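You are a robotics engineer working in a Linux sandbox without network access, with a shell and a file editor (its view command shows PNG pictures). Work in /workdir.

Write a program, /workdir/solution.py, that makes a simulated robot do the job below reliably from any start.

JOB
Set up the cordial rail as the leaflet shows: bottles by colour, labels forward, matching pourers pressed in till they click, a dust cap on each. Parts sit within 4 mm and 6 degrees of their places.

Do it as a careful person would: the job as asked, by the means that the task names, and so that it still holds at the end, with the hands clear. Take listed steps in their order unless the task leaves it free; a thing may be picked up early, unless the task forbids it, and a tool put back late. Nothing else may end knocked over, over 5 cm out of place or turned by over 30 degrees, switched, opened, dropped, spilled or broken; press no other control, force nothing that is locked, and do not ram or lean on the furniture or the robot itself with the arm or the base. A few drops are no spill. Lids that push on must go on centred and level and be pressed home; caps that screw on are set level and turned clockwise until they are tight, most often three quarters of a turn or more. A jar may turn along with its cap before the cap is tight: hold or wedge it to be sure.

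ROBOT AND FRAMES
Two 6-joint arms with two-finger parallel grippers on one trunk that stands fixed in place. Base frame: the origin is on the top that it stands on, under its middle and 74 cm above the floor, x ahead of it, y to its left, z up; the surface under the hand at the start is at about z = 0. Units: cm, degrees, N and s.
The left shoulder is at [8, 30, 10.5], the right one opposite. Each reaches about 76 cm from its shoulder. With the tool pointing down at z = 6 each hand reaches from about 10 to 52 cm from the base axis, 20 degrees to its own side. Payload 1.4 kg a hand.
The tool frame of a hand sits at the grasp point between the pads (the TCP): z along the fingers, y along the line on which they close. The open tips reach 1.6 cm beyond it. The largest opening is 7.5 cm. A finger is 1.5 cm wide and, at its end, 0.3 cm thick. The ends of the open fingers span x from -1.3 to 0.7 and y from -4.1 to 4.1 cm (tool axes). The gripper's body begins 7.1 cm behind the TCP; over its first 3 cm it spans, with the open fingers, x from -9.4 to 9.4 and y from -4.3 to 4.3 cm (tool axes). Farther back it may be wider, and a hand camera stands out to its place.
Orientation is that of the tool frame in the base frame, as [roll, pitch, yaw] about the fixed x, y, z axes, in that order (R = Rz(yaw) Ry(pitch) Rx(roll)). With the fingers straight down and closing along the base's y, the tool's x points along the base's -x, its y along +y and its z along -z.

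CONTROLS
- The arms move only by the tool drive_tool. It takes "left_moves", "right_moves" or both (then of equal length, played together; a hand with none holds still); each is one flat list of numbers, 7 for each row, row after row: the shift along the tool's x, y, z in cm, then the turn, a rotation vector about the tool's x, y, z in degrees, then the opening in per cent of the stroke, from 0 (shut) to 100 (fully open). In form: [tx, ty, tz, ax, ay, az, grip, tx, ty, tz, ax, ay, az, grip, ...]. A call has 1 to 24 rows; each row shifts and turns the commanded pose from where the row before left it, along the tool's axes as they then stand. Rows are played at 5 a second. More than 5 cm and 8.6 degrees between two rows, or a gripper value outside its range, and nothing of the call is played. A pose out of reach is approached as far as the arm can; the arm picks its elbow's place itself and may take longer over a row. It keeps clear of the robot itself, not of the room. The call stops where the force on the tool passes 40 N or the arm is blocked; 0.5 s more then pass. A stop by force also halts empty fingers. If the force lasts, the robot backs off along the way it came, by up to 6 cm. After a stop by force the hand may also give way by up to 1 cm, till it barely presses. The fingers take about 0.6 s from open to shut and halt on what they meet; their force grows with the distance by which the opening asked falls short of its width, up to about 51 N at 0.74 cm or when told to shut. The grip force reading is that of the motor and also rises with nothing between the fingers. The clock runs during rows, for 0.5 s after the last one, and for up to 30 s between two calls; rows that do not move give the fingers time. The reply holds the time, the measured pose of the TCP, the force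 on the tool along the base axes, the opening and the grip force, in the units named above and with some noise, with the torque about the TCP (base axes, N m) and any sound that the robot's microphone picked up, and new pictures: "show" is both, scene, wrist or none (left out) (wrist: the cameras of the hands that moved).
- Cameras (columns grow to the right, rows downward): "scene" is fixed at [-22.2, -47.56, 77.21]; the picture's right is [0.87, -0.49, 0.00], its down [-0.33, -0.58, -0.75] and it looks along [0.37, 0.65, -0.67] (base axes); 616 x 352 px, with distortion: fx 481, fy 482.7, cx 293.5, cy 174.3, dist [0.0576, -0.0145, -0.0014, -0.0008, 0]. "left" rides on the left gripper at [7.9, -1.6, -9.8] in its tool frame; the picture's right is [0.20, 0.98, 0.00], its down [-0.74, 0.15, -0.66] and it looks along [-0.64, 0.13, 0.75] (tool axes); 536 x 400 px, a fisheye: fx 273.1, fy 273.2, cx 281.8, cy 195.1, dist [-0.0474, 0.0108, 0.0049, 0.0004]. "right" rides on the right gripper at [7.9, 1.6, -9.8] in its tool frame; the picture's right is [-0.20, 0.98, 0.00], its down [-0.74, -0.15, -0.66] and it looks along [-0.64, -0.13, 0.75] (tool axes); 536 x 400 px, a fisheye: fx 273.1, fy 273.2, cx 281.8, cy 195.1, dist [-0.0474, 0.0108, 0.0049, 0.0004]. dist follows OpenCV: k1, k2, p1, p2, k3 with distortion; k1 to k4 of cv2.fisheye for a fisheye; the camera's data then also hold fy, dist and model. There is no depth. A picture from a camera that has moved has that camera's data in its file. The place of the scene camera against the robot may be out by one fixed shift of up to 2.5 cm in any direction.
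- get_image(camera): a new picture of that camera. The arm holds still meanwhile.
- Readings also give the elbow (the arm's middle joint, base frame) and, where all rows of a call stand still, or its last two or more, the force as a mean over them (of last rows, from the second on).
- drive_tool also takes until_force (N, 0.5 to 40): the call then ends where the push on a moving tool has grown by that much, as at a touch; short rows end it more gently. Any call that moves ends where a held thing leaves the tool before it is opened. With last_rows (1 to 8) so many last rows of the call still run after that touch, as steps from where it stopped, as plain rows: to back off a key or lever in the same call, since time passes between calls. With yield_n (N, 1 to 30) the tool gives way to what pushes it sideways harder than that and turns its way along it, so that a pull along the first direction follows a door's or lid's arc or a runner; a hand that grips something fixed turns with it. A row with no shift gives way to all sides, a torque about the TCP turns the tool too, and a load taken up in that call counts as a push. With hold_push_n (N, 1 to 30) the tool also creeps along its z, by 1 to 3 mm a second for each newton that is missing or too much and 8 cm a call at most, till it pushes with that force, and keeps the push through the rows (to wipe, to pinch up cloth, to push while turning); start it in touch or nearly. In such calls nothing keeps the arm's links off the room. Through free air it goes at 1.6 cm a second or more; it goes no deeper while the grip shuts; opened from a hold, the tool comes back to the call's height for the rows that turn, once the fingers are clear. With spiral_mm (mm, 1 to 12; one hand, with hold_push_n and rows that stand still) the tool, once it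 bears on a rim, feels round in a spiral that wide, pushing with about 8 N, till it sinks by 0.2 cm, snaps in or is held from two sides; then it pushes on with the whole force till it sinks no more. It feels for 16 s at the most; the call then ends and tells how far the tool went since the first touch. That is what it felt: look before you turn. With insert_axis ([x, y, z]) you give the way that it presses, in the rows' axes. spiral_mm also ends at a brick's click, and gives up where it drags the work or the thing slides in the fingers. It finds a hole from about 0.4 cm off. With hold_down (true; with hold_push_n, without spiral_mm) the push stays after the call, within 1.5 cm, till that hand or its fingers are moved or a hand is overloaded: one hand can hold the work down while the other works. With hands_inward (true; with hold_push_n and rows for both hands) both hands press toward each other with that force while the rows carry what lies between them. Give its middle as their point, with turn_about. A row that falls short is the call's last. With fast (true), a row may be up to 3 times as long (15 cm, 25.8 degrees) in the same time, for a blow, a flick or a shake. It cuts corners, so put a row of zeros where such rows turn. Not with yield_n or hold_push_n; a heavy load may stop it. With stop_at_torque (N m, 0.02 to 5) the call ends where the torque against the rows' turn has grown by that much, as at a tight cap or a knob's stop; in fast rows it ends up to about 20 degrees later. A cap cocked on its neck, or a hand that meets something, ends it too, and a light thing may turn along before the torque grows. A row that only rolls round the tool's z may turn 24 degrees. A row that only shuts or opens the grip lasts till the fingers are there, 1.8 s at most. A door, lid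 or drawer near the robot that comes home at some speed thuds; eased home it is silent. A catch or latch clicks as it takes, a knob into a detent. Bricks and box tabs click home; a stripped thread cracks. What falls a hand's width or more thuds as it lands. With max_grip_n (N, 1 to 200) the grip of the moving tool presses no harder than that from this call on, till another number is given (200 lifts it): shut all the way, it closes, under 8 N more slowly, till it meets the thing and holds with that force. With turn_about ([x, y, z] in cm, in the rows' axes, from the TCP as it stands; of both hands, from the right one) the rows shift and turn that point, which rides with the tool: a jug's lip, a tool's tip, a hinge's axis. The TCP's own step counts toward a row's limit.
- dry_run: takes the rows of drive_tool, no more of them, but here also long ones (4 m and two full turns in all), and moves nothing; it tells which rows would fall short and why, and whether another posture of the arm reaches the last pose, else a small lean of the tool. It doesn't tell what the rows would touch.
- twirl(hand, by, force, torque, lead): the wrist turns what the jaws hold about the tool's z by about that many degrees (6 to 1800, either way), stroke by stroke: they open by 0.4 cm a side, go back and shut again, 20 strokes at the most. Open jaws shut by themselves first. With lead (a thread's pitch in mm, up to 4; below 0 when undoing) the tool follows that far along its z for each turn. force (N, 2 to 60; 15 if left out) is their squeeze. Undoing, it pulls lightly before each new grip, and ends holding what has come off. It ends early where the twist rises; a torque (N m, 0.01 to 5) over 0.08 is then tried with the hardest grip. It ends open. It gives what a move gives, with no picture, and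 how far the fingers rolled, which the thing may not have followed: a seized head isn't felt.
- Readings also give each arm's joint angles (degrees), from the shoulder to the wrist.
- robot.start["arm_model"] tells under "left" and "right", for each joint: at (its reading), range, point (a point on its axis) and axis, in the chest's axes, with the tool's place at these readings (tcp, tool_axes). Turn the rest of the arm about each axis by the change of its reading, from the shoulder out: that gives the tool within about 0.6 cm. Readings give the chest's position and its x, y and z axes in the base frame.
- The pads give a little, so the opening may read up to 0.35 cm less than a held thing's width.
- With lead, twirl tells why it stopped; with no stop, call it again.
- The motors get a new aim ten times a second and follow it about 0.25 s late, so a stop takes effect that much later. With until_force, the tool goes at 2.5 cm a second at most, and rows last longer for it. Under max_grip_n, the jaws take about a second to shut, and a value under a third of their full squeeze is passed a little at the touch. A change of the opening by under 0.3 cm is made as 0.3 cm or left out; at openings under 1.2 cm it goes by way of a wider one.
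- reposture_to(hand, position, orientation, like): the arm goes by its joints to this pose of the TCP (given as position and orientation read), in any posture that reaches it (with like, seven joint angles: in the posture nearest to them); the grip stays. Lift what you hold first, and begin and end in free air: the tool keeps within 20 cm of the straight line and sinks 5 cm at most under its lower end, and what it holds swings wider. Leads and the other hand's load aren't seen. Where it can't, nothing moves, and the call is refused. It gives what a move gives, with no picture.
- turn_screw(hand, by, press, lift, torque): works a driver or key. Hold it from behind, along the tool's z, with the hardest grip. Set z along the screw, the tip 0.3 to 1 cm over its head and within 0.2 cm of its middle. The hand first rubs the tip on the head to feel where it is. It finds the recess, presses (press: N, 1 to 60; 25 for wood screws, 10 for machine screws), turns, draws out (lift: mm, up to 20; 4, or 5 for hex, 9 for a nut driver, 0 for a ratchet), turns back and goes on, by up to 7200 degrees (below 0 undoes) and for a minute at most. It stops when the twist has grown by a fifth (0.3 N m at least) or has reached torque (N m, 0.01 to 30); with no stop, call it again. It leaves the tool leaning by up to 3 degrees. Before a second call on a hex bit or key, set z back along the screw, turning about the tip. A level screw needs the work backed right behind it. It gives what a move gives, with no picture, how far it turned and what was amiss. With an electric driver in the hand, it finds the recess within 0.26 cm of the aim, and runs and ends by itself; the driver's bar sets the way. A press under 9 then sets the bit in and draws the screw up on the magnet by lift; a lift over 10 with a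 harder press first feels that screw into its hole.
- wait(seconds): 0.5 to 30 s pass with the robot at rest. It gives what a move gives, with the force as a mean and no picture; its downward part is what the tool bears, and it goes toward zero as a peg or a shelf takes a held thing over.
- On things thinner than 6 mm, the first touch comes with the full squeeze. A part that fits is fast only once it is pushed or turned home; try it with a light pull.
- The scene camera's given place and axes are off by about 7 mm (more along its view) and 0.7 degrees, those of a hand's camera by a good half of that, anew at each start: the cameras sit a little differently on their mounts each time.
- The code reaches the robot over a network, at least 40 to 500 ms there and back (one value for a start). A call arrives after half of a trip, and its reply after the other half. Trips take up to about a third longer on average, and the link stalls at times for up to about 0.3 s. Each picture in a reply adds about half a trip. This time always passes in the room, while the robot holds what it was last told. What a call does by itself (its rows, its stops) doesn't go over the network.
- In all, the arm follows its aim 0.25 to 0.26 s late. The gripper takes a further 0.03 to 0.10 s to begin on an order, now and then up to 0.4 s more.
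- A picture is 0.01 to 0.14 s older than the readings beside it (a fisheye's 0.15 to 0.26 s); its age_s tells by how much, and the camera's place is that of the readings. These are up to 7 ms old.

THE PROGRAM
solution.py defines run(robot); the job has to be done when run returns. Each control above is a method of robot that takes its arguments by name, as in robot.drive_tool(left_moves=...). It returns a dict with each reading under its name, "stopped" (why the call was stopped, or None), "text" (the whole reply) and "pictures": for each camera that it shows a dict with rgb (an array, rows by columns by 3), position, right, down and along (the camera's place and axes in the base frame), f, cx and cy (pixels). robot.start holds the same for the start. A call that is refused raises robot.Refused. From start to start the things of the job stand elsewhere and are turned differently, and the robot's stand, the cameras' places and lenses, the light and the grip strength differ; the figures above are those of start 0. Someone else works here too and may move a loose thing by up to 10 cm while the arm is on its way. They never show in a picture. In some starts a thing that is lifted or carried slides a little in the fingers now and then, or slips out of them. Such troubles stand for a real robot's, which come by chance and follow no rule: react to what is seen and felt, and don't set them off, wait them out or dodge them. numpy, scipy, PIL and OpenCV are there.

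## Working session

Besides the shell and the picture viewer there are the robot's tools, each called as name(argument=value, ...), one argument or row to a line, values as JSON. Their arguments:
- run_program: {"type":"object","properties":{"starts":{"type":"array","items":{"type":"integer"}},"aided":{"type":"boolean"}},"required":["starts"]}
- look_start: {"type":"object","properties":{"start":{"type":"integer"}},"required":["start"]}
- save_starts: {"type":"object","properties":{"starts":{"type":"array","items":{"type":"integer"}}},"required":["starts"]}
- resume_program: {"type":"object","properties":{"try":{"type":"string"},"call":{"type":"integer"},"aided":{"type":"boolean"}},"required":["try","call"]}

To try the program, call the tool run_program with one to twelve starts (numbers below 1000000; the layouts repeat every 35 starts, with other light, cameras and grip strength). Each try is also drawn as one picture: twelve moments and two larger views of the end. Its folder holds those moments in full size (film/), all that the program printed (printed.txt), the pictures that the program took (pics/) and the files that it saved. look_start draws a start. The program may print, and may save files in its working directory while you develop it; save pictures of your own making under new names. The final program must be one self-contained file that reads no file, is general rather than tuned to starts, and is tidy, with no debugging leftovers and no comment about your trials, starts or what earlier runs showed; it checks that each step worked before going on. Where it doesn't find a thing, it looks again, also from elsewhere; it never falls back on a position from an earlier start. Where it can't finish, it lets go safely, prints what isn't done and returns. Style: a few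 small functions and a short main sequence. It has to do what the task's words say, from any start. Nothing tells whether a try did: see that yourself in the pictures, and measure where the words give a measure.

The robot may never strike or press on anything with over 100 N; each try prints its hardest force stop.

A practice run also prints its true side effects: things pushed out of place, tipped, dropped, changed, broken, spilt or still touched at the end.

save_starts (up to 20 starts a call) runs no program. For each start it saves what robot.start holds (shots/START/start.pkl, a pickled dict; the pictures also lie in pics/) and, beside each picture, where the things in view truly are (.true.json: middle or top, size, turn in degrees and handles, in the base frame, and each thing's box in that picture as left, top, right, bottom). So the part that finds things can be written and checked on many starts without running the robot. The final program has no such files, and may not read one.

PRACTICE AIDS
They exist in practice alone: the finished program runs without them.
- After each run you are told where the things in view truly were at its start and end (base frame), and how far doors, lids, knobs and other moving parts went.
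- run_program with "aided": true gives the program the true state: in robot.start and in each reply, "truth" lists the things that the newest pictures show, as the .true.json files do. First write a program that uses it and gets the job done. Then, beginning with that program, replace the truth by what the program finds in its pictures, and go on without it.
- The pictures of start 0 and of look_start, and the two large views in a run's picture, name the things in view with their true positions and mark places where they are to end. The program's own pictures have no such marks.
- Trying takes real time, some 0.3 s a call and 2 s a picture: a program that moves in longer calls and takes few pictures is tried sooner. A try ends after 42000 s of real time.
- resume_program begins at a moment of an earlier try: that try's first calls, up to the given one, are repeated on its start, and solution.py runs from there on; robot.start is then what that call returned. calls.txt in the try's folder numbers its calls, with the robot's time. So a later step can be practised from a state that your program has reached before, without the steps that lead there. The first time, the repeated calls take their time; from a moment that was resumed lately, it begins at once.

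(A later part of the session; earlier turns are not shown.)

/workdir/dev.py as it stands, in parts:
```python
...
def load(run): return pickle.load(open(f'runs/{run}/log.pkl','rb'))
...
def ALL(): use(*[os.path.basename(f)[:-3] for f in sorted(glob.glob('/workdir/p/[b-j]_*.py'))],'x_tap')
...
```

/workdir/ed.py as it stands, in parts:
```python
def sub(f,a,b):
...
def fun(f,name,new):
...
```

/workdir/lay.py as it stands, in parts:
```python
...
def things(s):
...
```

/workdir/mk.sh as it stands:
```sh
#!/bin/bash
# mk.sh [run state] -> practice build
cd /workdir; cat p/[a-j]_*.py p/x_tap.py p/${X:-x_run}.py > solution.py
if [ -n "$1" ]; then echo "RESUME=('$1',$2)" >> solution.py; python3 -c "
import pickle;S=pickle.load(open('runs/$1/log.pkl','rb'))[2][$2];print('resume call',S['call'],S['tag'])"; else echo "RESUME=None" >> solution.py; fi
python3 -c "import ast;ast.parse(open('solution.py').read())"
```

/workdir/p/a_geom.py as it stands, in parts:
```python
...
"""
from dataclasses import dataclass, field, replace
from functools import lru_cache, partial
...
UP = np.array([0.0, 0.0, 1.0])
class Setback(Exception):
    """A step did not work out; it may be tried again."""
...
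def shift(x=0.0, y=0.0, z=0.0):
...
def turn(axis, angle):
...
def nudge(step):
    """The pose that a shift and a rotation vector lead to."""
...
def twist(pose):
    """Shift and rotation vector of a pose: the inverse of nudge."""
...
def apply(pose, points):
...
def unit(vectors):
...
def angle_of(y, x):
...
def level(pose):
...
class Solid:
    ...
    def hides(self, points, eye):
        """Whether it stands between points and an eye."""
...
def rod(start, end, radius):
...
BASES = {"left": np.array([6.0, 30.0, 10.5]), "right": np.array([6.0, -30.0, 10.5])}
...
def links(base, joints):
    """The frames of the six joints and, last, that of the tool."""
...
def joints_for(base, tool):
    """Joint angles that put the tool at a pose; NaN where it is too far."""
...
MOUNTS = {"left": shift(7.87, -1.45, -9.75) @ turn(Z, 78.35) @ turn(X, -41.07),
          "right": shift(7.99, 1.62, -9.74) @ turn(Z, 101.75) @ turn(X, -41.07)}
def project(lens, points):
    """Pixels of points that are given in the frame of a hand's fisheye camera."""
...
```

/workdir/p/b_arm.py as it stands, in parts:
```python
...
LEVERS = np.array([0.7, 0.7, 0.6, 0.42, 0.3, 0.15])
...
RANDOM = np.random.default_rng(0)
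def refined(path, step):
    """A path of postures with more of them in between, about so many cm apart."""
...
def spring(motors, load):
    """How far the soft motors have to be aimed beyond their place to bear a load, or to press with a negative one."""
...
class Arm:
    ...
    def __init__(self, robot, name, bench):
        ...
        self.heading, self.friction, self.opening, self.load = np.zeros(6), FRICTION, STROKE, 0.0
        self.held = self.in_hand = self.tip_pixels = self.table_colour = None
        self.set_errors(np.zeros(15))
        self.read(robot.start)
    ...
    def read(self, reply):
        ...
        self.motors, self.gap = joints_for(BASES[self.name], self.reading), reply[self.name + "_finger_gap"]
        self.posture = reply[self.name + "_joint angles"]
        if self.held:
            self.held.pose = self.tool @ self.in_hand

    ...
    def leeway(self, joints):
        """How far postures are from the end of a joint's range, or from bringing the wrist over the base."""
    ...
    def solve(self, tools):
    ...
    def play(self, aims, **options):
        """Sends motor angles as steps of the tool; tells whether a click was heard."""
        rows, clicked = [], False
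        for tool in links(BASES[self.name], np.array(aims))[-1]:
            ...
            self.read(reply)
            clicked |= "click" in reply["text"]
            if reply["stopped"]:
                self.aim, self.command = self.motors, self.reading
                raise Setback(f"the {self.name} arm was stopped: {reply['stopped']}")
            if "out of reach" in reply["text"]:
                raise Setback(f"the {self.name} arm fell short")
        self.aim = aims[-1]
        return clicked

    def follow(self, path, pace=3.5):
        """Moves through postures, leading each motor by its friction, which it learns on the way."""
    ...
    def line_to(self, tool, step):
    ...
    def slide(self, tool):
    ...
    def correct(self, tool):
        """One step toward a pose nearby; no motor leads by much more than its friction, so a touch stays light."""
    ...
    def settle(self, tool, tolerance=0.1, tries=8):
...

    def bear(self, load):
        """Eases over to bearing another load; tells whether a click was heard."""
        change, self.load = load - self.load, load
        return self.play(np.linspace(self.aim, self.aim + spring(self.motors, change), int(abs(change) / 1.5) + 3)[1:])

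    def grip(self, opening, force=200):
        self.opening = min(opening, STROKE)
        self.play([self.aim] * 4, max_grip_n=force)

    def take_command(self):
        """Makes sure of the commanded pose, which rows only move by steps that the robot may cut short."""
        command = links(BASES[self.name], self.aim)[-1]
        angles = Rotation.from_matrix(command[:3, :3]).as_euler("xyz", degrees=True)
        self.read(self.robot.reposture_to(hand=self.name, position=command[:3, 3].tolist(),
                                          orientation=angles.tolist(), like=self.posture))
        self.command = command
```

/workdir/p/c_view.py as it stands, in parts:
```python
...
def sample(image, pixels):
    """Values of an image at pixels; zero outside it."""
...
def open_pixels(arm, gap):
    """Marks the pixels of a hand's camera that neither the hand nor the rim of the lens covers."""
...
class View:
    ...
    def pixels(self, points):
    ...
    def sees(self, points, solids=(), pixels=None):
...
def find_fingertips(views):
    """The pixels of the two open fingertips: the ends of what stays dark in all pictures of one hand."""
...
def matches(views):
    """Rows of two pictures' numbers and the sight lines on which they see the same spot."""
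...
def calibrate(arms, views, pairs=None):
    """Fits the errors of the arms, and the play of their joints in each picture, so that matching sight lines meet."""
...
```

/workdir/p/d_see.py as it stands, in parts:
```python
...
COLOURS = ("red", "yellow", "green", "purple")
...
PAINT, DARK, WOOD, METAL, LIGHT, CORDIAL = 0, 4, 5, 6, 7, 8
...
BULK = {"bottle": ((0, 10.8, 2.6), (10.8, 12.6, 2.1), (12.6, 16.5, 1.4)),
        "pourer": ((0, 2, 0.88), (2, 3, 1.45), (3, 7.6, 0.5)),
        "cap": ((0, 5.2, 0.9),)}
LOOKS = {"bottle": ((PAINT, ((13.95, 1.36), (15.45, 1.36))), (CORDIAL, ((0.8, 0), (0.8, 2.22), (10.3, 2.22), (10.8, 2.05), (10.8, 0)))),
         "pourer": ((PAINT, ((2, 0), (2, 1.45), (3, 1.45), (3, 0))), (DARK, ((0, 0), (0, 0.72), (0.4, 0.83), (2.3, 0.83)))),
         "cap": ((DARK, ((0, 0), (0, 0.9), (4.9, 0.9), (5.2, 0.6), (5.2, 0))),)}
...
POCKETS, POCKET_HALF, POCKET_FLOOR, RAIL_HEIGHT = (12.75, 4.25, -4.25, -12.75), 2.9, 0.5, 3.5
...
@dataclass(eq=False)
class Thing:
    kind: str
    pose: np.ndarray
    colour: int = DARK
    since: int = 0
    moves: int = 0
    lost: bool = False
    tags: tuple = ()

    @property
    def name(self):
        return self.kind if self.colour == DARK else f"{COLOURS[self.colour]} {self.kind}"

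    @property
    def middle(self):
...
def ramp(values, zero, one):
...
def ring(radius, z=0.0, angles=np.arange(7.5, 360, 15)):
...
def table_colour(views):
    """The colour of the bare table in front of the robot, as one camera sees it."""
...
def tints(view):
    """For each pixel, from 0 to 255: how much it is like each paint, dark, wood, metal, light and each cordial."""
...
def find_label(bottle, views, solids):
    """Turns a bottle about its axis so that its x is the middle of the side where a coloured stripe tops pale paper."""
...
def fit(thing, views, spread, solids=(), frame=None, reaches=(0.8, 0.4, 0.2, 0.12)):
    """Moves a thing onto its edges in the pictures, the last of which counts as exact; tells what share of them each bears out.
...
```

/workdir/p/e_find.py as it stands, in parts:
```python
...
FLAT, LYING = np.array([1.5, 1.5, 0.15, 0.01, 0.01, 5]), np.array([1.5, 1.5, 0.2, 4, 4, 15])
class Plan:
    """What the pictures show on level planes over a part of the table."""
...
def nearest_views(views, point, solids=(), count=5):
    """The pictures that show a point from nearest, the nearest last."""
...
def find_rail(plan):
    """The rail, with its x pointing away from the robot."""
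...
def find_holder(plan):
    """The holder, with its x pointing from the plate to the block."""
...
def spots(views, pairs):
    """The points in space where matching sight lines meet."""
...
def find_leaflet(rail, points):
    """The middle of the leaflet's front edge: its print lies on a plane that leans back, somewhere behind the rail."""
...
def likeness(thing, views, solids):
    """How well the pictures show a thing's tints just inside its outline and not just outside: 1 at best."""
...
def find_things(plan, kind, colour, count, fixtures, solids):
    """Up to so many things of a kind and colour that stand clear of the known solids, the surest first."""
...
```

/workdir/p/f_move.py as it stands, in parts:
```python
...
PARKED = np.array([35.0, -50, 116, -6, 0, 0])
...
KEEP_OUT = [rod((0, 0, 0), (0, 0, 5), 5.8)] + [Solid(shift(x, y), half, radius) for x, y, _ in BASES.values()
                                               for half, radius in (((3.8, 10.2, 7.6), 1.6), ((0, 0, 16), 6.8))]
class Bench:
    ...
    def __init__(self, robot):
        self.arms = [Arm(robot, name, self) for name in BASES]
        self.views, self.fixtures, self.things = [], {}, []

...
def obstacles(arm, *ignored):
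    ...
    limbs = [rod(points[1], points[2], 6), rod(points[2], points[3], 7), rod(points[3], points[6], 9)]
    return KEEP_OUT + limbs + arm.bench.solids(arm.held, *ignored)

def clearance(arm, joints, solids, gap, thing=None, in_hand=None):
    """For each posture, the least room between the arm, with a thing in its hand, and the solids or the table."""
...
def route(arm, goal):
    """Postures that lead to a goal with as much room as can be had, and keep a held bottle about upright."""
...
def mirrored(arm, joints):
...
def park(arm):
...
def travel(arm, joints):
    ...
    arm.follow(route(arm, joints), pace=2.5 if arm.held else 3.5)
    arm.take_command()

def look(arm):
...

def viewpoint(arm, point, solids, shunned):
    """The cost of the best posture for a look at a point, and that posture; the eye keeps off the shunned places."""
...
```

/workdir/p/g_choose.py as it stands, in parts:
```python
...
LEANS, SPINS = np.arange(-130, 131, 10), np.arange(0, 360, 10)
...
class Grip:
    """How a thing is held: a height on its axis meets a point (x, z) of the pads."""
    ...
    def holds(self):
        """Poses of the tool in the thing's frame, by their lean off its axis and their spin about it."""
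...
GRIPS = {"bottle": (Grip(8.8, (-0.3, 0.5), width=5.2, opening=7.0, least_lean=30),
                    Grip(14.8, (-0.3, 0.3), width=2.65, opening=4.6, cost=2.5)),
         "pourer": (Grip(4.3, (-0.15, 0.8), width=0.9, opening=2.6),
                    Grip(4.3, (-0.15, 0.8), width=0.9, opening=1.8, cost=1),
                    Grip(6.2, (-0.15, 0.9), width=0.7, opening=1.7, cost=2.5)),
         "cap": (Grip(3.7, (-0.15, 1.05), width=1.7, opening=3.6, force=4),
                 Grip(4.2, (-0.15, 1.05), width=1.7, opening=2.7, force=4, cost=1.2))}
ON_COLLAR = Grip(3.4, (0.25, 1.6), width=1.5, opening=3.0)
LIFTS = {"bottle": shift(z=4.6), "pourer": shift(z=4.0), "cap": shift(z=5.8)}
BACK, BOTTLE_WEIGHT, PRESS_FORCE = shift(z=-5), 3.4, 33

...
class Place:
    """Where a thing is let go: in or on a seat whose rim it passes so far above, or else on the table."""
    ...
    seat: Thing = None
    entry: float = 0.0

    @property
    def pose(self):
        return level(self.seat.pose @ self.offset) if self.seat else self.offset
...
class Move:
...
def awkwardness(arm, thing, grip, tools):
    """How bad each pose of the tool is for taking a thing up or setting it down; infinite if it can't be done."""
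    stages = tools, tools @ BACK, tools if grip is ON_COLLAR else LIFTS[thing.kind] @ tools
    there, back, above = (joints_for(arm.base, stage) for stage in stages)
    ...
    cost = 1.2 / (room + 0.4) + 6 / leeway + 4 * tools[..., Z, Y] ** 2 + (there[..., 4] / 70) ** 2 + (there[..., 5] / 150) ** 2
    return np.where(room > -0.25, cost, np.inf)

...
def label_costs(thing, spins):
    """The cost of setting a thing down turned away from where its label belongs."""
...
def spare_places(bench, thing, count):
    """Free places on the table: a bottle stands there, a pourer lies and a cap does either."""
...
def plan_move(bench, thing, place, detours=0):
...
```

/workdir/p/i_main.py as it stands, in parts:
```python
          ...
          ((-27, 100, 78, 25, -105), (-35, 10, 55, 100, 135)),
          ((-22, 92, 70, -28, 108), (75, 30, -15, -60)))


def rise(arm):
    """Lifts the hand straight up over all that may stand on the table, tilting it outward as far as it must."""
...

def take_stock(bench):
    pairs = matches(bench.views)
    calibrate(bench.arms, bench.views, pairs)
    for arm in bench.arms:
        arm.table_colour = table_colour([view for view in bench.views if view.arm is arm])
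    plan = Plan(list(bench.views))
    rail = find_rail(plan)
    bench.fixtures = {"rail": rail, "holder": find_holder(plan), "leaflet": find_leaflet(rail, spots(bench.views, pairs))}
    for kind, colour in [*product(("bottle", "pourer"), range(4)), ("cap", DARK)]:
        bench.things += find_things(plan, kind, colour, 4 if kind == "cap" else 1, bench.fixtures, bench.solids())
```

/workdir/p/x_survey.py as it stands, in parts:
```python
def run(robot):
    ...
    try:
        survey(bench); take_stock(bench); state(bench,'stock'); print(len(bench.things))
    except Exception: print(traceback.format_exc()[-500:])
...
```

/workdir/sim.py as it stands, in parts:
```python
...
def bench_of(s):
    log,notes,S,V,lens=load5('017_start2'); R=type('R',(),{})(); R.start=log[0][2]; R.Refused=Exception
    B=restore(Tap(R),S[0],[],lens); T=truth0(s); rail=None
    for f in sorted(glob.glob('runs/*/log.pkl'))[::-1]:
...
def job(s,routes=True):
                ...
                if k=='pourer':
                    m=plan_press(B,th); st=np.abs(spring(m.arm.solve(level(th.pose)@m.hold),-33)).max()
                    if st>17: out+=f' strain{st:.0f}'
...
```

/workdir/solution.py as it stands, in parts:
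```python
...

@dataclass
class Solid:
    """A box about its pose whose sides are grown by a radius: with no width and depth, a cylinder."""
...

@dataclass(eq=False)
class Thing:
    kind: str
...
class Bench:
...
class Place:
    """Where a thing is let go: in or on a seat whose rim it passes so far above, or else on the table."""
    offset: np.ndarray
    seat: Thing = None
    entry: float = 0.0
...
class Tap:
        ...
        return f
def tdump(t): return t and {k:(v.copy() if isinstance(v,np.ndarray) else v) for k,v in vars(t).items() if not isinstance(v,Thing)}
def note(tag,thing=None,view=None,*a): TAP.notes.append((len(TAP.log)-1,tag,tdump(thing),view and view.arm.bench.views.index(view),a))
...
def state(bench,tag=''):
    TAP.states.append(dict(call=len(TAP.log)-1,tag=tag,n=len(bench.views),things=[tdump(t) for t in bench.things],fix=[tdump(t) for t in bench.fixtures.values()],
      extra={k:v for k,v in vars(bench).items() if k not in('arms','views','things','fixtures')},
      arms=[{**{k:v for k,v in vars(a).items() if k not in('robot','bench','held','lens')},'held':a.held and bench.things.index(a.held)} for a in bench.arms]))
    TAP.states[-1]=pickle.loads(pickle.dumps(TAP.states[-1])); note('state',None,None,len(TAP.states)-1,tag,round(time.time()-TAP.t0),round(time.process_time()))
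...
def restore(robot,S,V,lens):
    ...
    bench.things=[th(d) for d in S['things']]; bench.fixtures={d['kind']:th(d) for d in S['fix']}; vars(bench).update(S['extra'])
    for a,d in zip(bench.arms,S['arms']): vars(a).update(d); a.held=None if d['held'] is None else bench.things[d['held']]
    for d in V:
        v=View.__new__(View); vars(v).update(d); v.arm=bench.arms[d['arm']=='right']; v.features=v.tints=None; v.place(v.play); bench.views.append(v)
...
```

View /workdir/tmp/m.png

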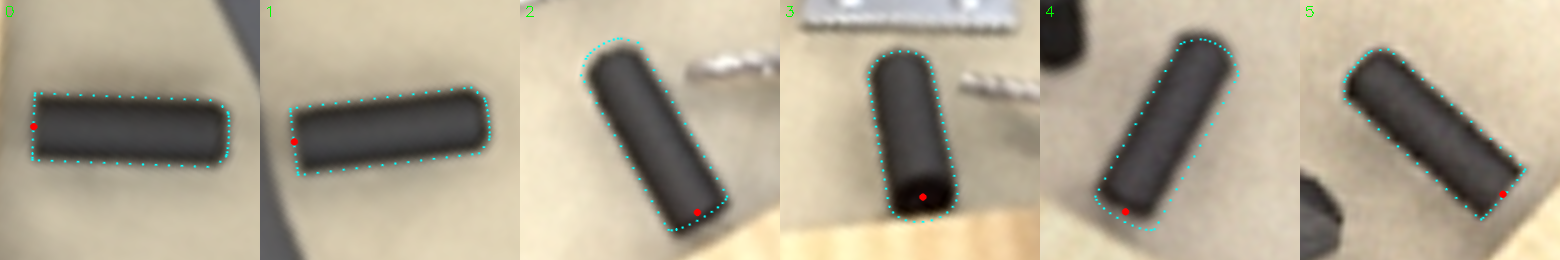

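```bash
cd /workdir && python3 - <<'E'
from ed import *
from lay import things
print(sorted({(t['name'].split()[-1],t['tilt']) for s in range(35) for t in things(s)}))
# ---- arm
sub('b_arm','''        self.held = self.in_hand = self.tip_pixels = self.table_colour = None
''','''        self.held = self.held_by = self.in_hand = self.tip_pixels = self.table_colour = None
        self.clicks, self.mishaps = 0, []
''')
sub('b_arm','''        self.posture = reply[self.name + "_joint angles"]
''','''        self.posture = reply[self.name + "_joint angles"]
        self.clicks += any(sound in str(reply.get("heard")) for sound in ("click", "snap"))
''')
sub('b_arm','''as steps of the tool; tells whether a click was heard."""
        rows, clicked = [], False''','''as steps of the tool."""
        rows = []''')
sub('b_arm','''            clicked |= "click" in reply["text"]
            if reply["stopped"]:
                self.aim, self.command = self.motors, self.reading
                raise Setback(f"the {self.name} arm was stopped: {reply['stopped']}")
            if "out of reach" in reply["text"]:
                raise Setback(f"the {self.name} arm fell short")
        self.aim = aims[-1]
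        return clicked
''','''            if reply["stopped"] or "out of reach" in reply["text"]:
                self.aim, self.command = self.motors, self.reading
                raise Setback(reply["stopped"] or f"the {self.name} arm fell short")
        self.aim = aims[-1]
''')
fun('b_arm','bear','''
    def bear(self, load):
        """Eases over to bearing another load."""
        change, self.load = load - self.load, load
        if change:
            self.play(np.linspace(self.aim, self.aim + spring(self.motors, change), int(abs(change) / 1.5) + 3)[1:])
''')
fun('b_arm','take_command','''
    def take_command(self):
        """Makes sure of the commanded pose, which rows only move by steps that the robot may cut short."""
        command = links(BASES[self.name], self.aim)[-1]
        angles = Rotation.from_matrix(command[:3, :3]).as_euler("xyz", degrees=True)
        with suppress(self.robot.Refused):
            self.read(self.robot.reposture_to(hand=self.name, position=command[:3, 3].tolist(),
                                              orientation=angles.tolist(), like=self.posture))
            self.command = command
''')
sub('a_geom','from dataclasses import dataclass, field, replace','from contextlib import suppress\nfrom dataclasses import dataclass, replace')
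# ---- things
sub('d_see','''class Thing:
    kind: str
    pose: np.ndarray
    colour: int = DARK
    since: int = 0
    moves: int = 0
    lost: bool = False
    tags: tuple = ()
''','''class Thing:
    kind: str
    pose: np.ndarray
    colour: int = DARK
    tags: tuple = ()        # the colours of a rail's pockets
    since: int = 0          # the first picture that shows it where it is now
    moves: int = 0
    tries: int = 0
    unsure: bool = False
    place: "Place" = None   # the seat that it was put in
    clicked: bool = False
    done: bool = False
''')
# ---- finding
s=open('p/e_find.py').read()
s+='''

def find_open_end(cap, views, solids):
    """Turns a lying cap end for end if its chamfered top suits the pictures better that way."""
    both = [replace(cap, pose=cap.pose @ flip) for flip in (np.eye(4), shift(z=BULK["cap"][0][1]) @ turn(X, 180))]
    shares = [fit(one, views, LYING, solids).mean() for one in both]
    note("ends", cap, views[-1], shares)
    cap.pose = both[np.argmax(shares)].pose


def gone(thing, view, solids):
    """Whether a picture has a clear sight of where a thing's colour should be, and does not show it there."""
    heights = [z for z, _ in LOOKS[thing.kind][0][1]]
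    points = apply(thing.pose, np.mean(heights) * UP) + np.array(list(product((-0.9, 0, 0.9), repeat=3)))
    return (norm(thing.middle - view.eye) < 40 and view.sees(points + 0.1 * UP, solids).all()
            and sample(tints(view), view.pixels(points))[:, thing.colour].max() < 50)
'''
open('p/e_find.py','w').write(s)
# ---- moving
sub('f_move','''    return KEEP_OUT + limbs + arm.bench.solids(arm.held, *ignored)''','''    doubts = [rod(thing.middle * (1, 1, -4), thing.middle * (1, 1, 2), 9) for thing in arm.bench.things if thing.unsure]
    return KEEP_OUT + limbs + doubts + arm.bench.solids(arm.held, *ignored)''')
fun('f_move','travel','''
def travel(arm, joints, looks=()):
    """Goes to a posture; so many cm before it, it looks whether the loose things are still where they were."""
    for other in arm.bench.arms:
        if other is not arm:
            park(other)
    path = refined(np.vstack([arm.joints, route(arm, joints)]), 1.0)
    steps = norm(np.diff(links(arm.base, path)[-1][:, :3, 3], axis=0), axis=1)
    *legs, last = np.split(path, np.searchsorted(np.cumsum(steps), steps.sum() - np.array(looks)))
    for leg in filter(len, legs):
        arm.follow(leg)
        watch(look(arm))
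    arm.follow(last, pace=2.5 if arm.held else 3.5)
    arm.take_command()


def back_off(arm):
    """Draws a hand a little way back from where it is, by the way with the most room."""
    ways = unit(RANDOM.normal(0, 0.7, (150, 3)) - arm.tool[:3, Z])
    paths = joints_for(arm.base, shift(*np.multiply.outer(ways.T, np.arange(1, 6))) @ arm.tool)
    usable = arm.leeway(paths).min(1) > min(0, arm.leeway(arm.joints))
    room = clearance(arm, paths[usable].reshape(-1, 6), KEEP_OUT + arm.bench.solids(arm.held), arm.gap, arm.held, arm.in_hand)
    costs = np.exp(-room).reshape(-1, 5).mean(1) - 0.3 * ways[usable] @ (UP if arm.held else -arm.tool[:3, Z])
    if usable.any():
        arm.follow(paths[usable][costs.argmin()], pace=1.0)
''')
fun('f_move','viewpoint','''
def watch(view):
    bench = view.arm.bench
    for thing in bench.things:
        if not thing.place and not thing.unsure and gone(thing, view, obstacles(view.arm, thing)):
            thing.unsure, thing.since = True, len(bench.views) - 1
            raise Setback(f"the {thing.name} is no longer where it was")


def viewpoint(arm, points, solids, dislike):
    """The cost of the best posture for a look at some points, and that posture; dislike rates the places of the eye."""
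    def drawn(low, high):
        return RANDOM.uniform(low, high, 6000)

    distance, slant = drawn(18, 45), drawn(20, 70)
    cameras = (shift(*points.mean(0)) @ turn(Z, drawn(0, 360)) @ turn(Y, 180 - slant) @ shift(z=-distance)
               @ turn(Z, drawn(-210, 30)) @ turn(X, drawn(5, 30)) @ turn(Y, drawn(-20, 20)))
    joints, eyes = joints_for(arm.base, cameras @ inv(arm.mount)), cameras[:, :3, 3]
    cost = distance + 0.08 * norm((joints - arm.joints) * LEVERS, axis=1) + dislike(eyes)
    covered = sample(open_pixels(arm, arm.gap), project(arm.lens, apply(inv(cameras), points))) == 0
    for solid in solids:
        covered |= solid.hides(points, eyes[:, None])
    usable = arm.leeway(joints) > 4
    cost = np.where(usable, cost + 60 * covered.mean(1), np.inf)
    best = np.argsort(cost)[:usable.sum()]
    best = best[clearance(arm, joints[best], obstacles(arm), arm.gap) > 4]
    return (cost[best[0]], joints[best[0]]) if len(best) else (np.inf, None)
''')
fun('f_move','look_at','''
def look_at(bench, things, earlier):
    """A picture of things from another side than the earlier ones; of a bottle, from where its label's edge shows."""
    def dislike(eyes):
        x, y, z = unit((eyes - things[0].middle) @ things[0].pose[:3, :3]).T
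        label = (things[0].kind == "bottle") * (np.abs(np.abs(angle_of(y, x)) - 45) / 4 + 25 * z ** 2)
        return label + sum(30 * ramp(unit(eyes - things[0].middle) @ unit(view.eye - things[0].middle), 0.5, 1) for view in earlier)

    points = np.vstack([thing.middle + ring(2, 0, np.arange(0, 360, 120)) for thing in things])
    options = [(*viewpoint(arm, points, bench.solids(*things), dislike), arm) for arm in bench.arms]
    _, joints, arm = min(options, key=lambda option: option[0])
    if joints is None:
        raise Setback(f"the {things[0].name} cannot be looked at")
    travel(arm, joints)
    return look(arm)
''')
# ---- choosing
sub('g_choose','''ON_COLLAR = Grip(3.4, (0.25, 1.6), width=1.5, opening=3.0)
''','''# The fingertips press on a pourer's collar, either side of its spout, and on a cap's top.
PUSHES = {"pourer": Grip(3.4, (0.25, 1.6), width=1.5, opening=3.0, force=33),
          "cap": Grip(5.6, (0.2, 1.6), width=0.0, opening=0.0, force=9)}
''')
sub('g_choose','BACK, BOTTLE_WEIGHT, PRESS_FORCE = shift(z=-5), 3.4, 33','BACK, BOTTLE_WEIGHT = shift(z=-5), 3.4')
sub('g_choose','''    entry: float = 0.0

''','''    entry: float = 0.0
    colour: int = DARK

''')
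sub('g_choose','tools if grip is ON_COLLAR else LIFTS[thing.kind] @ tools','LIFTS[thing.kind] @ tools if grip in GRIPS[thing.kind] else tools')
sub('g_choose','''    return np.where(room > -0.25, cost, np.inf)''','''    for mishap in arm.mishaps:
        cost += 2.5 * np.exp(-(((tools - mishap) / (0.6, 0.6, 0.6, 10)) ** 2).sum((-1, -2)))
    return np.where(room > -0.25, cost, np.inf)''')
fun('g_choose','plan_press','''
def plan_press(bench, thing):
    """The arm and hold that press a thing down with the least strain on the wrist."""
    push, costs = PUSHES[thing.kind], []
    tools = level(thing.pose) @ push.holds()
    for arm in bench.arms:
        joints = joints_for(arm.base, tools)
        strain = np.nan_to_num(spring(joints - arm.offsets, -push.force))
        costs.append(awkwardness(arm, thing, push, tools) + ((strain / 10) ** 4).sum(-1)
                     + (2 - arm.leeway(joints + strain)).clip(0) + (LEANS[:, None] / 80) ** 2)
    arm, lean, spin = np.unravel_index(np.argmin(costs), np.shape(costs))
    return Move(np.min(costs), bench.arms[arm], thing, push, push.holds()[lean, spin])
''')
E
cat > p/h_handle.py <<'E'


# ---------------------------------------------------------------- taking, giving and pressing

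PROBES = ((0, 0), (0, -0.3), (0, 0.3), (0.25, 0), (-0.25, 0), (0, -0.6), (0, 0.6))
IN_HAND, LOOSE = np.array([0.4, 0.05, 0.4, 1, 3, 1]), np.array([1, 1, 0.5, 3, 3, 5])
SLIDES = nudge(np.array([(x, 0, z, 0, tilt, 0) for x, z, tilt in product((-1.2, 0, 1.2), (-1, 0, 1), (-12, 0, 12))], float))
SEEN = 0.33


def refit(thing, view, spread=None):
    """Measures a resting thing anew, as the hand that took the picture sees it; tells whether it is there."""
    bench, before = view.arm.bench, thing.pose
    solids = bench.solids(thing)
    views = nearest_views([other for other in bench.views[thing.since:] if other is not view], thing.middle, solids, 4) + [view]
    if thing.kind == "bottle" and not thing.done:
        find_label(thing, views, solids)
    share = fit(thing, views, (FLAT if thing.upright else LYING) if spread is None else spread, solids)[-1]
    note("refit", thing, view, share, likeness(thing, [view], solids))
    if share < SEEN:
        thing.pose = before
    return share >= SEEN


def refit_held(arm, view):
    """Measures how a thing sits in the fingers, in which it may have slid."""
    def fitted(slide):
        thing = replace(arm.held, pose=arm.tool @ slide @ arm.in_hand)
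        if thing.kind == "bottle":
            find_label(thing, [view], solids)
            fit(thing, [view], (0.3, 0.3, 0.3, 1, 1, 8), solids, thing.pose @ shift(z=8))
        return fit(thing, [view], IN_HAND, solids, arm.tool)[0], thing.pose

    if not holding(arm):
        raise Setback(f"the {arm.held.name} has slipped out")
    solids = arm.bench.solids(arm.held)
    share, pose = fitted(np.eye(4))
    if share < 0.45:
        share, pose = max(map(fitted, SLIDES), key=lambda pair: pair[0])
        note("slid", replace(arm.held, pose=pose), view, share)
    arm.held.pose, arm.in_hand = pose, inv(arm.tool) @ pose
    note("held", arm.held, view, share, arm.gap)


def holding(arm):
    return arm.held and abs(arm.gap - arm.held_by.width) < 0.25 + 0.15 * arm.held_by.width


def reach_for(move):
    """Brings the open fingers round a thing, measuring it twice on the way."""
    arm, thing, grip = move.arm, move.thing, move.grip
    planned, point = (level(thing.pose) if thing.upright else thing.pose) @ move.hold, apply(thing.pose, grip.height * UP)[0]

    def measured():
        if not refit(thing, look(arm), LOOSE if thing.place else None):
            thing.unsure, thing.since = not thing.place, len(arm.bench.views)
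            raise Setback(f"the {thing.name} is not where it was")
        return shift(*apply(thing.pose, grip.height * UP)[0] - point) @ planned

    if move.cost == np.inf:
        raise Setback(f"no hand can get at the {thing.name}")
    arm.grip(grip.opening, grip.force)
    travel(arm, arm.solve(planned @ BACK), () if thing.place else (19, 12, 6))
    tool = measured()
    arm.settle(tool @ BACK, 0.2)
    arm.slide(tool @ shift(z=-1))
    tool = measured()
    for step in arm.line_to(tool, 0.4):
        arm.correct(step)
    arm.settle(tool, tries=4)


def pick(move):
    arm, thing, grip = move.arm, move.thing, move.grip
    reach_for(move)
    arm.grip(0, grip.force)
    note("gripped", thing, None, arm.gap)
    pivot = inv(arm.tool) @ thing.pose @ shift(z=grip.height)
    squared = nudge(np.r_[pivot[:3, 3] * (1, 0, 1), np.degrees(np.cross(pivot[:3, Z], pivot[:3, Z] * (1, 0, 1)))])
    arm.held, arm.held_by, arm.in_hand = thing, grip, squared @ shift(*-pivot[:3, 3]) @ pivot @ shift(z=-grip.height)
    if not holding(arm):
        raise Setback(f"the {thing.name} is not between the fingers")
    thing.place, thing.moves, thing.clicked = None, thing.moves + 1, False
    arm.bear(BOTTLE_WEIGHT * (thing.kind == "bottle"))
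    arm.slide(LIFTS[thing.kind] @ arm.tool)
    refit_held(arm, look(arm))


def measure(arm, place):
    view = look(arm)
    refit_held(arm, view)
    if place.seat:
        refit(place.seat, view)


def lower(arm, place, aside):
    """Lines the held thing up over its place, so much aside, and lets it down; tells whether it went in."""
    def over(height):
        return shift(z=height) @ place.pose @ aside @ inv(arm.in_hand)

    for height, tolerance in ((place.entry + 0.9, 0.2), (place.entry + 0.35, 0.08)):
        measure(arm, place)
        for step in arm.line_to(over(height), 0.5):
            arm.correct(step)
        arm.settle(over(height), tolerance if place.seat else 0.3)
    for step in arm.line_to(over(0), 0.35):
        arm.correct(step)
        if (arm.tool - step)[Z, 3] > 0.7:
            break
    measure(arm, place)
    off = (arm.held.pose - place.pose)[:3, 3]
    note("down", arm.held, None, off, arm.lead)
    return not place.seat or (off[Z] < max(0.55, 0.4 * place.entry) and norm(off[:2]) < 0.9)


def put(arm, places):
    """Sets the held thing down at the handiest of the places and lets go."""
    thing = arm.held
    costs = np.array([awkwardness(arm, thing, arm.held_by, place.pose @ turn(Z, SPINS) @ inv(arm.in_hand))
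                      + label_costs(thing, SPINS) for place in places])
    if np.isinf(costs).all():
        raise Setback(f"the {thing.name} cannot be set down as it is held")
    place, spun = places[costs.min(1).argmin()], turn(Z, SPINS[costs.min(0).argmin()])
    travel(arm, arm.solve(LIFTS[thing.kind] @ place.pose @ spun @ inv(arm.in_hand)))
    sight, clicks = level(inv(arm.in_hand) @ arm.mount), arm.clicks
    for across, along in PROBES:
        if lower(arm, place, spun @ sight @ shift(across, along) @ inv(sight)):
            thing.place = place.seat and place
            let_go(arm, thing, arm.held_by.opening)
            thing.clicked = arm.clicks > clicks
            return
        arm.slide(shift(z=max(0.5, place.entry + 1.2 - (thing.pose - place.pose)[Z, 3])) @ arm.tool)
    raise Setback(f"the {thing.name} does not go in")


def let_go(arm, thing, opening):
    arm.bear(0)
    arm.held, thing.since = None, len(arm.bench.views)
    arm.grip(opening, 10)
    refit(thing, look(arm), LOOSE)
    arm.slide(arm.tool @ BACK)
    refit(thing, look(arm), LOOSE)


def press(move):
    """Presses a thing down into its seat, harder and harder, till it clicks."""
    arm, thing, clicks = move.arm, move.thing, move.arm.clicks
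    reach_for(move)
    arm.grip(move.grip.width, 10)
    try:
        for step in arm.line_to(shift(z=-0.5) @ arm.tool, 0.3):
            arm.correct(step)
        start = arm.tool
        for force in (1, 2, *range(3, move.grip.force + 1, 3)):
            if arm.clicks == clicks:
                arm.bear(-force)
        note("press", thing, None, arm.load, arm.clicks - clicks, (arm.tool - start)[:3, 3], arm.aim - arm.motors)
        let_go(arm, thing, move.grip.opening)
    finally:
        thing.clicked |= arm.clicks > clicks


def recover(arm):
    """Frees a hand after a setback: it backs off, and sets down on the table what it still holds."""
    thing, arm.load = arm.held, max(arm.load, 0)
    arm.mishaps.append(arm.tool)
    if thing and not holding(arm):
        arm.held, arm.load, thing.unsure, thing.since = None, 0, not thing.place, len(arm.bench.views)
        if thing.unsure:
            thing.pose = shift(z=-thing.pose[Z, 3] + (not thing.upright)) @ thing.pose
        arm.grip(max(arm.gap + 1.8, arm.held_by.opening))
    if arm.held or clearance(arm, arm.joints[None], arm.bench.solids(), arm.gap) < 3:
        back_off(arm)
    arm.take_command()
    if arm.held:
        put(arm, spare_places(arm.bench, thing, 60))
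E
python3 - <<'E'
from ed import *
fun('i_main','survey','''
def sweep(arm, aside=0.0):
    """Pictures of all the table round an arm, from above everything on it."""
    views = []
    for posture, swings in SURVEY:
        for swing in swings:
            arm.follow([mirrored(arm, (swing + aside, *posture))], pace=4.0)
            views.append(look(arm))
    arm.follow([mirrored(arm, PARKED)], pace=4.0)
    return views


def find_missing(bench, plan):
    for kind, colour, count in PARTS:
        count -= sum((thing.kind, thing.colour) == (kind, colour) for thing in bench.things)
        if count:
            found = find_things(plan, kind, colour, count, bench.fixtures, bench.solids())
            bench.things += [replace(thing, since=bench.views.index(plan.views[0])) for thing in found]
''')
fun('i_main','take_stock','''
def take_stock(bench):
    """Looks over the whole table, calibrates the arms on these pictures and finds everything in them."""
    for arm in bench.arms:
        rise(arm)
    for arm in bench.arms:
        arm.tip_pixels = find_fingertips(sweep(arm))
    pairs = matches(bench.views)
    calibrate(bench.arms, bench.views, pairs)
    for arm in bench.arms:
        arm.table_colour = table_colour([view for view in bench.views if view.arm is arm])
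    plan = Plan(list(bench.views))
    rail = find_rail(plan)
    bench.fixtures = {"rail": rail, "holder": find_holder(plan), "leaflet": find_leaflet(rail, spots(bench.views, pairs))}
    find_missing(bench, plan)
    if len(bench.things) < sum(count for *_, count in PARTS):
        search(bench)


def search(bench):
    """Looks over the whole table again, from other places, for what is missing or may have moved."""
    for arm in bench.arms:
        park(arm)
    bench.things = [thing for thing in bench.things if not thing.unsure]
    find_missing(bench, Plan([view for arm in bench.arms for view in sweep(arm, RANDOM.uniform(5, 25))]))


def examine(bench, thing):
    """Finds a loose thing anew, from nearby and from two sides."""
    thing.unsure, views = True, []
    for _ in range(3):
        views.append(look_at(bench, [thing], views))
        solids = bench.solids(thing)
        found = find_things(Plan(views, thing.middle[:2], (16, 16)), thing.kind, thing.colour, 1, bench.fixtures, solids)
        note("examine", found[0] if found else thing, views[-1], len(found))
        if found:
            thing.pose = found[0].pose
        if found and len(views) > 1:
            if thing.kind == "cap" and not thing.upright:
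                find_open_end(thing, views, solids)
            thing.unsure, thing.since = False, bench.views.index(views[0])
            return
    search(bench)
    raise Setback(f"the {thing.name} had to be searched for")


def stack_of(bench, thing):
    """The bottle in a pocket and what has been put on it, from the bottom up."""
    while thing.kind != "bottle":
        thing = thing.place.seat
    stack = [thing]
    for below in stack:
        stack += [other for other in bench.things if other.place and other.place.seat is below]
    return stack


def inspect(bench, stack):
    """Looks at a pocket from two sides and marks the parts in it that are as they should be."""
    views = []
    for _ in range(2):
        views.append(look_at(bench, stack, views))
    fit(bench.fixtures["rail"], views, (1, 1, 0.3, 0.01, 0.01, 0.3), bench.solids(bench.fixtures["rail"]), stack[0].place.pose)
    for thing in stack:
        solids, seated = bench.solids(thing), replace(thing, pose=thing.place.pose)
        if thing.kind == "bottle":
            find_label(seated, views, solids)
        share = fit(seated, views, SEATED, solids).mean()
        off, spin = seated.middle - replace(thing, pose=thing.place.pose).middle, twist(inv(thing.place.pose) @ seated.pose)[5]
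        note("inspect", seated, views[-1], share, off, spin)
        near = share > 0.45 and norm(off[:2]) < 0.4 and abs(off[Z]) < 0.4 and abs(spin) < 3.5
        thing.done = near and (thing.kind != "pourer" or thing.clicked)
        if share > 0.45:
            thing.pose = seated.pose
        elif not refit(thing, views[-1], LOOSE):
            thing.place, thing.unsure, thing.pose = None, True, shift(z=-thing.pose[Z, 3]) @ thing.pose


def places_for(bench, kind):
    """Where the things of a kind belong: bottles behind their tags, pourers in bottles of their colour, caps on pourers."""
    rail, seats = bench.fixtures["rail"], [thing for thing in bench.things if thing.done]
    if kind == "bottle":
        return [Place(shift(0, y, POCKET_FLOOR) @ turn(Z, 180), rail, 3.0, colour) for y, colour in zip(POCKETS, rail.tags)]
    if kind == "pourer":
        return [Place(shift(z=15.5), seat, 1.0, seat.colour) for seat in seats if seat.kind == "bottle"]
    return [Place(shift(z=3.0), seat, 4.6) for seat in seats if seat.kind == "pourer"]


def advance(bench, kind, places):
    """Works on the thing that is easiest to bring to one of the places."""
    for thing in bench.things:
        if thing.unsure:
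            examine(bench, thing)
    pairs = ([(thing, thing.place) for thing in bench.things if thing.place in places]
             or [(thing, place) for thing, place in product(bench.things, places)
                 if (thing.kind, thing.colour, thing.place) == (kind, place.colour, None)])
    if not pairs:
        return search(bench)
    thing, place = min(pairs, key=lambda pair: min(plan_move(bench, *pair).cost, 20) + 4 * pair[0].tries)
    thing.tries += 1
    if not thing.place:
        examine(bench, thing)
    if not thing.place or kind == "bottle" or norm((thing.pose - place.pose)[:2, 3]) > 0.8:
        move = plan_move(bench, thing, place, detours=40)
        note("move", thing, None, move.cost, move.arm.name, GRIPS[kind].index(move.grip), round(180 - angle_of(-move.hold[Z, X], move.hold[Z, Z]) % 360), move.place is place)
        pick(move)
        put(move.arm, [move.place])
    elif kind == "cap":
        press(plan_press(bench, thing))
    if thing.place and kind == "pourer" and not thing.clicked:
        press(plan_press(bench, thing))
    if thing.place:
        inspect(bench, stack_of(bench, thing))


def fill(bench, kind):
    """Brings all things of a kind to their places."""
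    places = bench.places.setdefault(kind, places_for(bench, kind))
    for _ in range(ATTEMPTS):
        state(bench, kind)
        empty = [place for place in places if not any(thing.place is place and thing.done for thing in bench.things)]
        if not empty:
            return
        try:
            advance(bench, kind, empty)
        except Setback as setback:
            print(f"Setback: {setback}")
            note("setback", None, None, str(setback))
            free_hands(bench)


def free_hands(bench):
    for arm in bench.arms:
        for _ in range(4):
            with suppress(Setback):
                recover(arm)
                break
''')
sub('i_main','''          ((-22, 92, 70, -28, 108), (75, 30, -15, -60)))
''','''          ((-22, 92, 70, -28, 108), (75, 30, -15, -60)))
PARTS = [*product(("bottle", "pourer"), range(len(COLOURS)), (1,)), ("cap", DARK, len(COLOURS))]
SEATED, ATTEMPTS = np.array([0.15, 0.15, 0.3, 0.7, 0.7, 10]), 18
''')
sub('f_move','self.views, self.fixtures, self.things = [], {}, []','self.views, self.fixtures, self.things, self.places = [], {}, [], {}')
E
grep -n "turn(X, drawn" -B2 -A2 p/f_move.py | head; python3 - <<'E'
exec(open('/workdir/dev.py').read()); ALL()
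# which roll puts the camera under the hand, and where is the free field?
for roll in (-90,90):
  for tx in (-20,20):
    cam=turn(Y,180-45)@shift(z=-25)@turn(Z,roll)@turn(X,tx); tool=cam@inv(MOUNTS['left']); print(roll,tx,tool[:3,0],tool[:3,2],apply(inv(cam),(0,0,0)))
print(apply(inv(MOUNTS['left']),[(0,0,1.6),(0,0,-7)]))
E
```

```text
[('bottle', 0), ('cap', 0), ('cap', 89), ('holder', 0), ('leaflet', 0), ('pourer', 0), ('pourer', 90), ('tray', 0)]
160-    distance, slant = drawn(18, 45), drawn(20, 70)
161-    cameras = (shift(*points.mean(0)) @ turn(Z, drawn(0, 360)) @ turn(Y, 180 - slant) @ shift(z=-distance)
162:               @ turn(Z, drawn(-210, 30)) @ turn(X, drawn(5, 30)) @ turn(Y, drawn(-20, 20)))
163-    joints, eyes = joints_for(arm.base, cameras @ inv(arm.mount)), cameras[:, :3, 3]
164-    cost = distance + 0.08 * norm((joints - arm.joints) * LEVERS, axis=1) + dislike(eyes)
-90 -20 [ 0.4 -0.2  0.9] [ 0.91 -0.   -0.41] [[ 0.   -8.55 23.49]]
-90 20 [-0.27 -0.2   0.94] [ 0.96 -0.    0.28] [[-0.    8.55 23.49]]
90 -20 [-0.9  0.2 -0.4] [ 0.41 -0.   -0.91] [[-0.   -8.55 23.49]]
90 20 [-0.94  0.2   0.27] [-0.28 -0.   -0.96] [[ 0.    8.55 23.49]]
[[-0.17 -1.42 13.81]
 [-0.17  4.23  7.33]]
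```

```bash
cd /workdir && python3 - <<'E'
from ed import *
sub('f_move','@ turn(Z, drawn(-210, 30)) @ turn(X, drawn(5, 30))','@ turn(Z, drawn(-30, 210)) @ turn(X, drawn(-28, -10))')
sub('f_move','self.views, self.fixtures, self.things, self.places = [], {}, [], {}','self.views, self.fixtures, self.things = [], {}, []')
sub('a_geom','import dataclass, replace','import dataclass, field, replace')
sub('g_choose','''@dataclass(eq=False)
class Place:''','''@dataclass
class Place:''')
sub('g_choose','    offset: np.ndarray\n','    offset: np.ndarray = field(compare=False)\n')
fun('i_main','fill','''
def fill(bench, kind):
    """Brings all things of a kind to their places."""
    for _ in range(ATTEMPTS):
        filled = [thing.place for thing in bench.things if thing.done]
        if empty := [place for place in places_for(bench, kind) if place not in filled]:
            state(bench, kind)
            attempt(advance, bench, kind, empty)


def review(bench):
    """Inspects every pocket once more."""
    for bottle in [thing for thing in bench.things if thing.kind == "bottle" and thing.place]:
        attempt(inspect, bench, stack_of(bench, bottle))


def undone(bench):
    """The parts that are not as the leaflet shows."""
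    done = [(stack_of(bench, thing)[0].colour, thing.kind) for thing in bench.things if thing.done]
    return [f"the {kind} of the {name} cordial" for (colour, name), kind in product(enumerate(COLOURS), BULK) if (colour, kind) not in done]


def clear_hands(bench):
    for arm in bench.arms:
        park(arm)
''')
fun('i_main','free_hands','''
def attempt(step, bench, *arguments):
    """Takes a step; if it meets with a setback, the hands are freed for the next."""
    try:
        step(bench, *arguments)
    except Setback as setback:
        print(f"Setback: {setback}")
        note("setback", None, None, str(setback))
        for _ in range(4):
            with suppress(Setback):
                return recover(bench.busy)


def run(robot):
    bench = Bench(robot)
    attempt(take_stock, bench)
    work(bench)


def work(bench):
    for _ in range(ROUNDS):
        if bench.fixtures and undone(bench):
            fill(bench, "bottle")
            fill(bench, "pourer")
            fill(bench, "cap")
            review(bench)
    attempt(clear_hands, bench)
    print("Not done: " + ", ".join(undone(bench)) if undone(bench) else "The rail is set up.")
''')
sub('i_main','''    for arm in bench.arms:
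        park(arm)
    bench.things = [''','''    clear_hands(bench)
    bench.things = [''')
sub('i_main','SEATED, ATTEMPTS = np.array([0.15, 0.15, 0.3, 0.7, 0.7, 10]), 18','SEATED = np.array([0.15, 0.15, 0.3, 0.7, 0.7, 10])\nROUNDS, ATTEMPTS = 2, 18')
sub('b_arm','''        rows = []
''','''        rows, self.bench.busy = [], self
''')
sub('f_move','self.views, self.fixtures, self.things = [], {}, []','self.views, self.fixtures, self.things, self.busy = [], {}, [], self.arms[0]')
# practice tap
sub('x_tap','''if not isinstance(v,Thing)}''','''if not isinstance(v,Place)}''')
sub('x_tap','''extra={k:v for k,v in vars(bench).items() if k not in('arms','views','things','fixtures')},''','''extra={},
      places=[t.place and (t.place.offset,bench.things.index(t.place.seat) if t.place.seat in bench.things else -1,t.place.entry,t.place.colour) for t in bench.things],''')
sub('x_tap',"'held','lens')},'held':a.held and bench.things.index(a.held)}","'held','lens','held_by')},'held':a.held and bench.things.index(a.held),'held_by':a.held_by and vars(a.held_by)}")
sub('x_tap','''a.held=None if d['held'] is None else bench.things[d['held']]
''','''a.held=None if d['held'] is None else bench.things[d['held']]; a.held_by=a.held_by and Grip(**a.held_by)
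    for t,p in zip(bench.things,S.get('places',())): t.place=p and Place(p[0],bench.things[p[1]] if p[1]>=0 else bench.fixtures['rail'],*p[2:])
''')
E
cat > p/x_run.py <<'E'
def run(robot):
    robot=Tap(robot); bench=resumed(robot,*RESUME) if RESUME else Bench(robot)
    try:
        if not RESUME: attempt(take_stock,bench); state(bench,'stock')
        work(bench)
    except Exception: print(traceback.format_exc()[-600:])
    finally: state(bench,'end'); save(bench)
E
cat > p/x_caps.py <<'E'
def run(robot):
    global ATTEMPTS
    robot=Tap(robot); bench=resumed(robot,*RESUME)
    try:
        for k in ('bottle','pourer'):
            for p in places_for(bench,k):
                t,=[t for t in bench.things if t.kind==k and t.colour==p.colour]; t.place,t.done,t.clicked=p,True,True
        ATTEMPTS=3; fill(bench,'cap')
    except Exception: print(traceback.format_exc()[-600:])
    finally: state(bench,'end'); save(bench)
E
sed -i 's/B=restore(Tap(R),S\[0\],\[\],lens)/B=restore(Tap(R),S[0],[],lens)/' sim.py
X=x_caps ./mk.sh 017_start2 22; python3 -m pyflakes solution.py 2>&1 | head
```

```text
resume call 710 pressed
python3.13: No module named pyflakes
```

resume_program(
  try="017_start2",
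  call=710,
  aided=true,
)

```text
start 2: the program ran to its end; ended at 1506 s after 167 calls; force stops 0; side effects: none; picture: runs/021_start2/film.png
truly, at the start (base frame, cm): cherry cordial bottle middle [47.6, 41.9, 8.3], turned 17.0 degrees; black dust cap middle [23.9, -22.4, 3.4], turned -92.0 degrees; lemon cordial bottle middle [22.6, 11.3, 8.3], turned -112.0 degrees; black dust cap middle [43.7, -36.0, 2.6], turned 9.0 degrees; mint cordial bottle middle [19.7, 35.7, 8.3], turned -81.0 degrees; black dust cap middle [20.3, -21.8, 3.4], turned -80.0 degrees; violet cordial bottle middle [34.2, 34.7, 8.3], turned 32.0 degrees; black dust cap middle [20.3, -35.1, 2.6], turned 85.0 degrees; red pourer middle [29.9, -22.6, 4.8], turned -92.0 degrees; yellow pourer middle [36.1, -16.6, 1.5], turned -135.0 degrees; green pourer middle [32.7, -33.6, 1.5], turned -12.0 degrees; purple pourer middle [42.1, -26.8, 1.5], turned -18.0 degrees; pourer holder middle [27.3, -25.5, 1.5], turned -92.0 degrees; leaflet middle [60.1, -1.5, 13.3], turned -84.0 degrees
truly, at the end (base frame, cm): cherry cordial bottle middle [35.9, 17.8, 8.8], turned -89.0 degrees; black dust cap middle [23.9, -22.2, 3.4], turned -92.0 degrees; lemon cordial bottle middle [36.2, 9.1, 8.8], turned -89.0 degrees; black dust cap middle [36.2, -7.8, 21.5], turned 44.0 degrees; mint cordial bottle middle [36.2, 0.8, 8.8], turned -159.0 degrees; black dust cap middle [36.3, 9.0, 21.8], turned -64.0 degrees; violet cordial bottle middle [36.1, -7.7, 8.8], turned -90.0 degrees; black dust cap middle [20.3, -35.1, 2.6], turned 85.0 degrees; red pourer middle [35.9, 17.8, 18.8], turned -48.0 degrees; yellow pourer middle [36.2, 9.1, 18.8], turned -136.0 degrees; green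 pourer middle [36.2, 0.8, 18.8], turned -135.0 degrees; purple pourer middle [36.1, -7.7, 18.8], turned -144.0 degrees; pourer holder middle [27.3, -25.3, 1.5], turned -92.0 degrees; leaflet middle [60.1, -1.5, 13.3], turned -84.0 degrees
Setback: the right arm fell short
```

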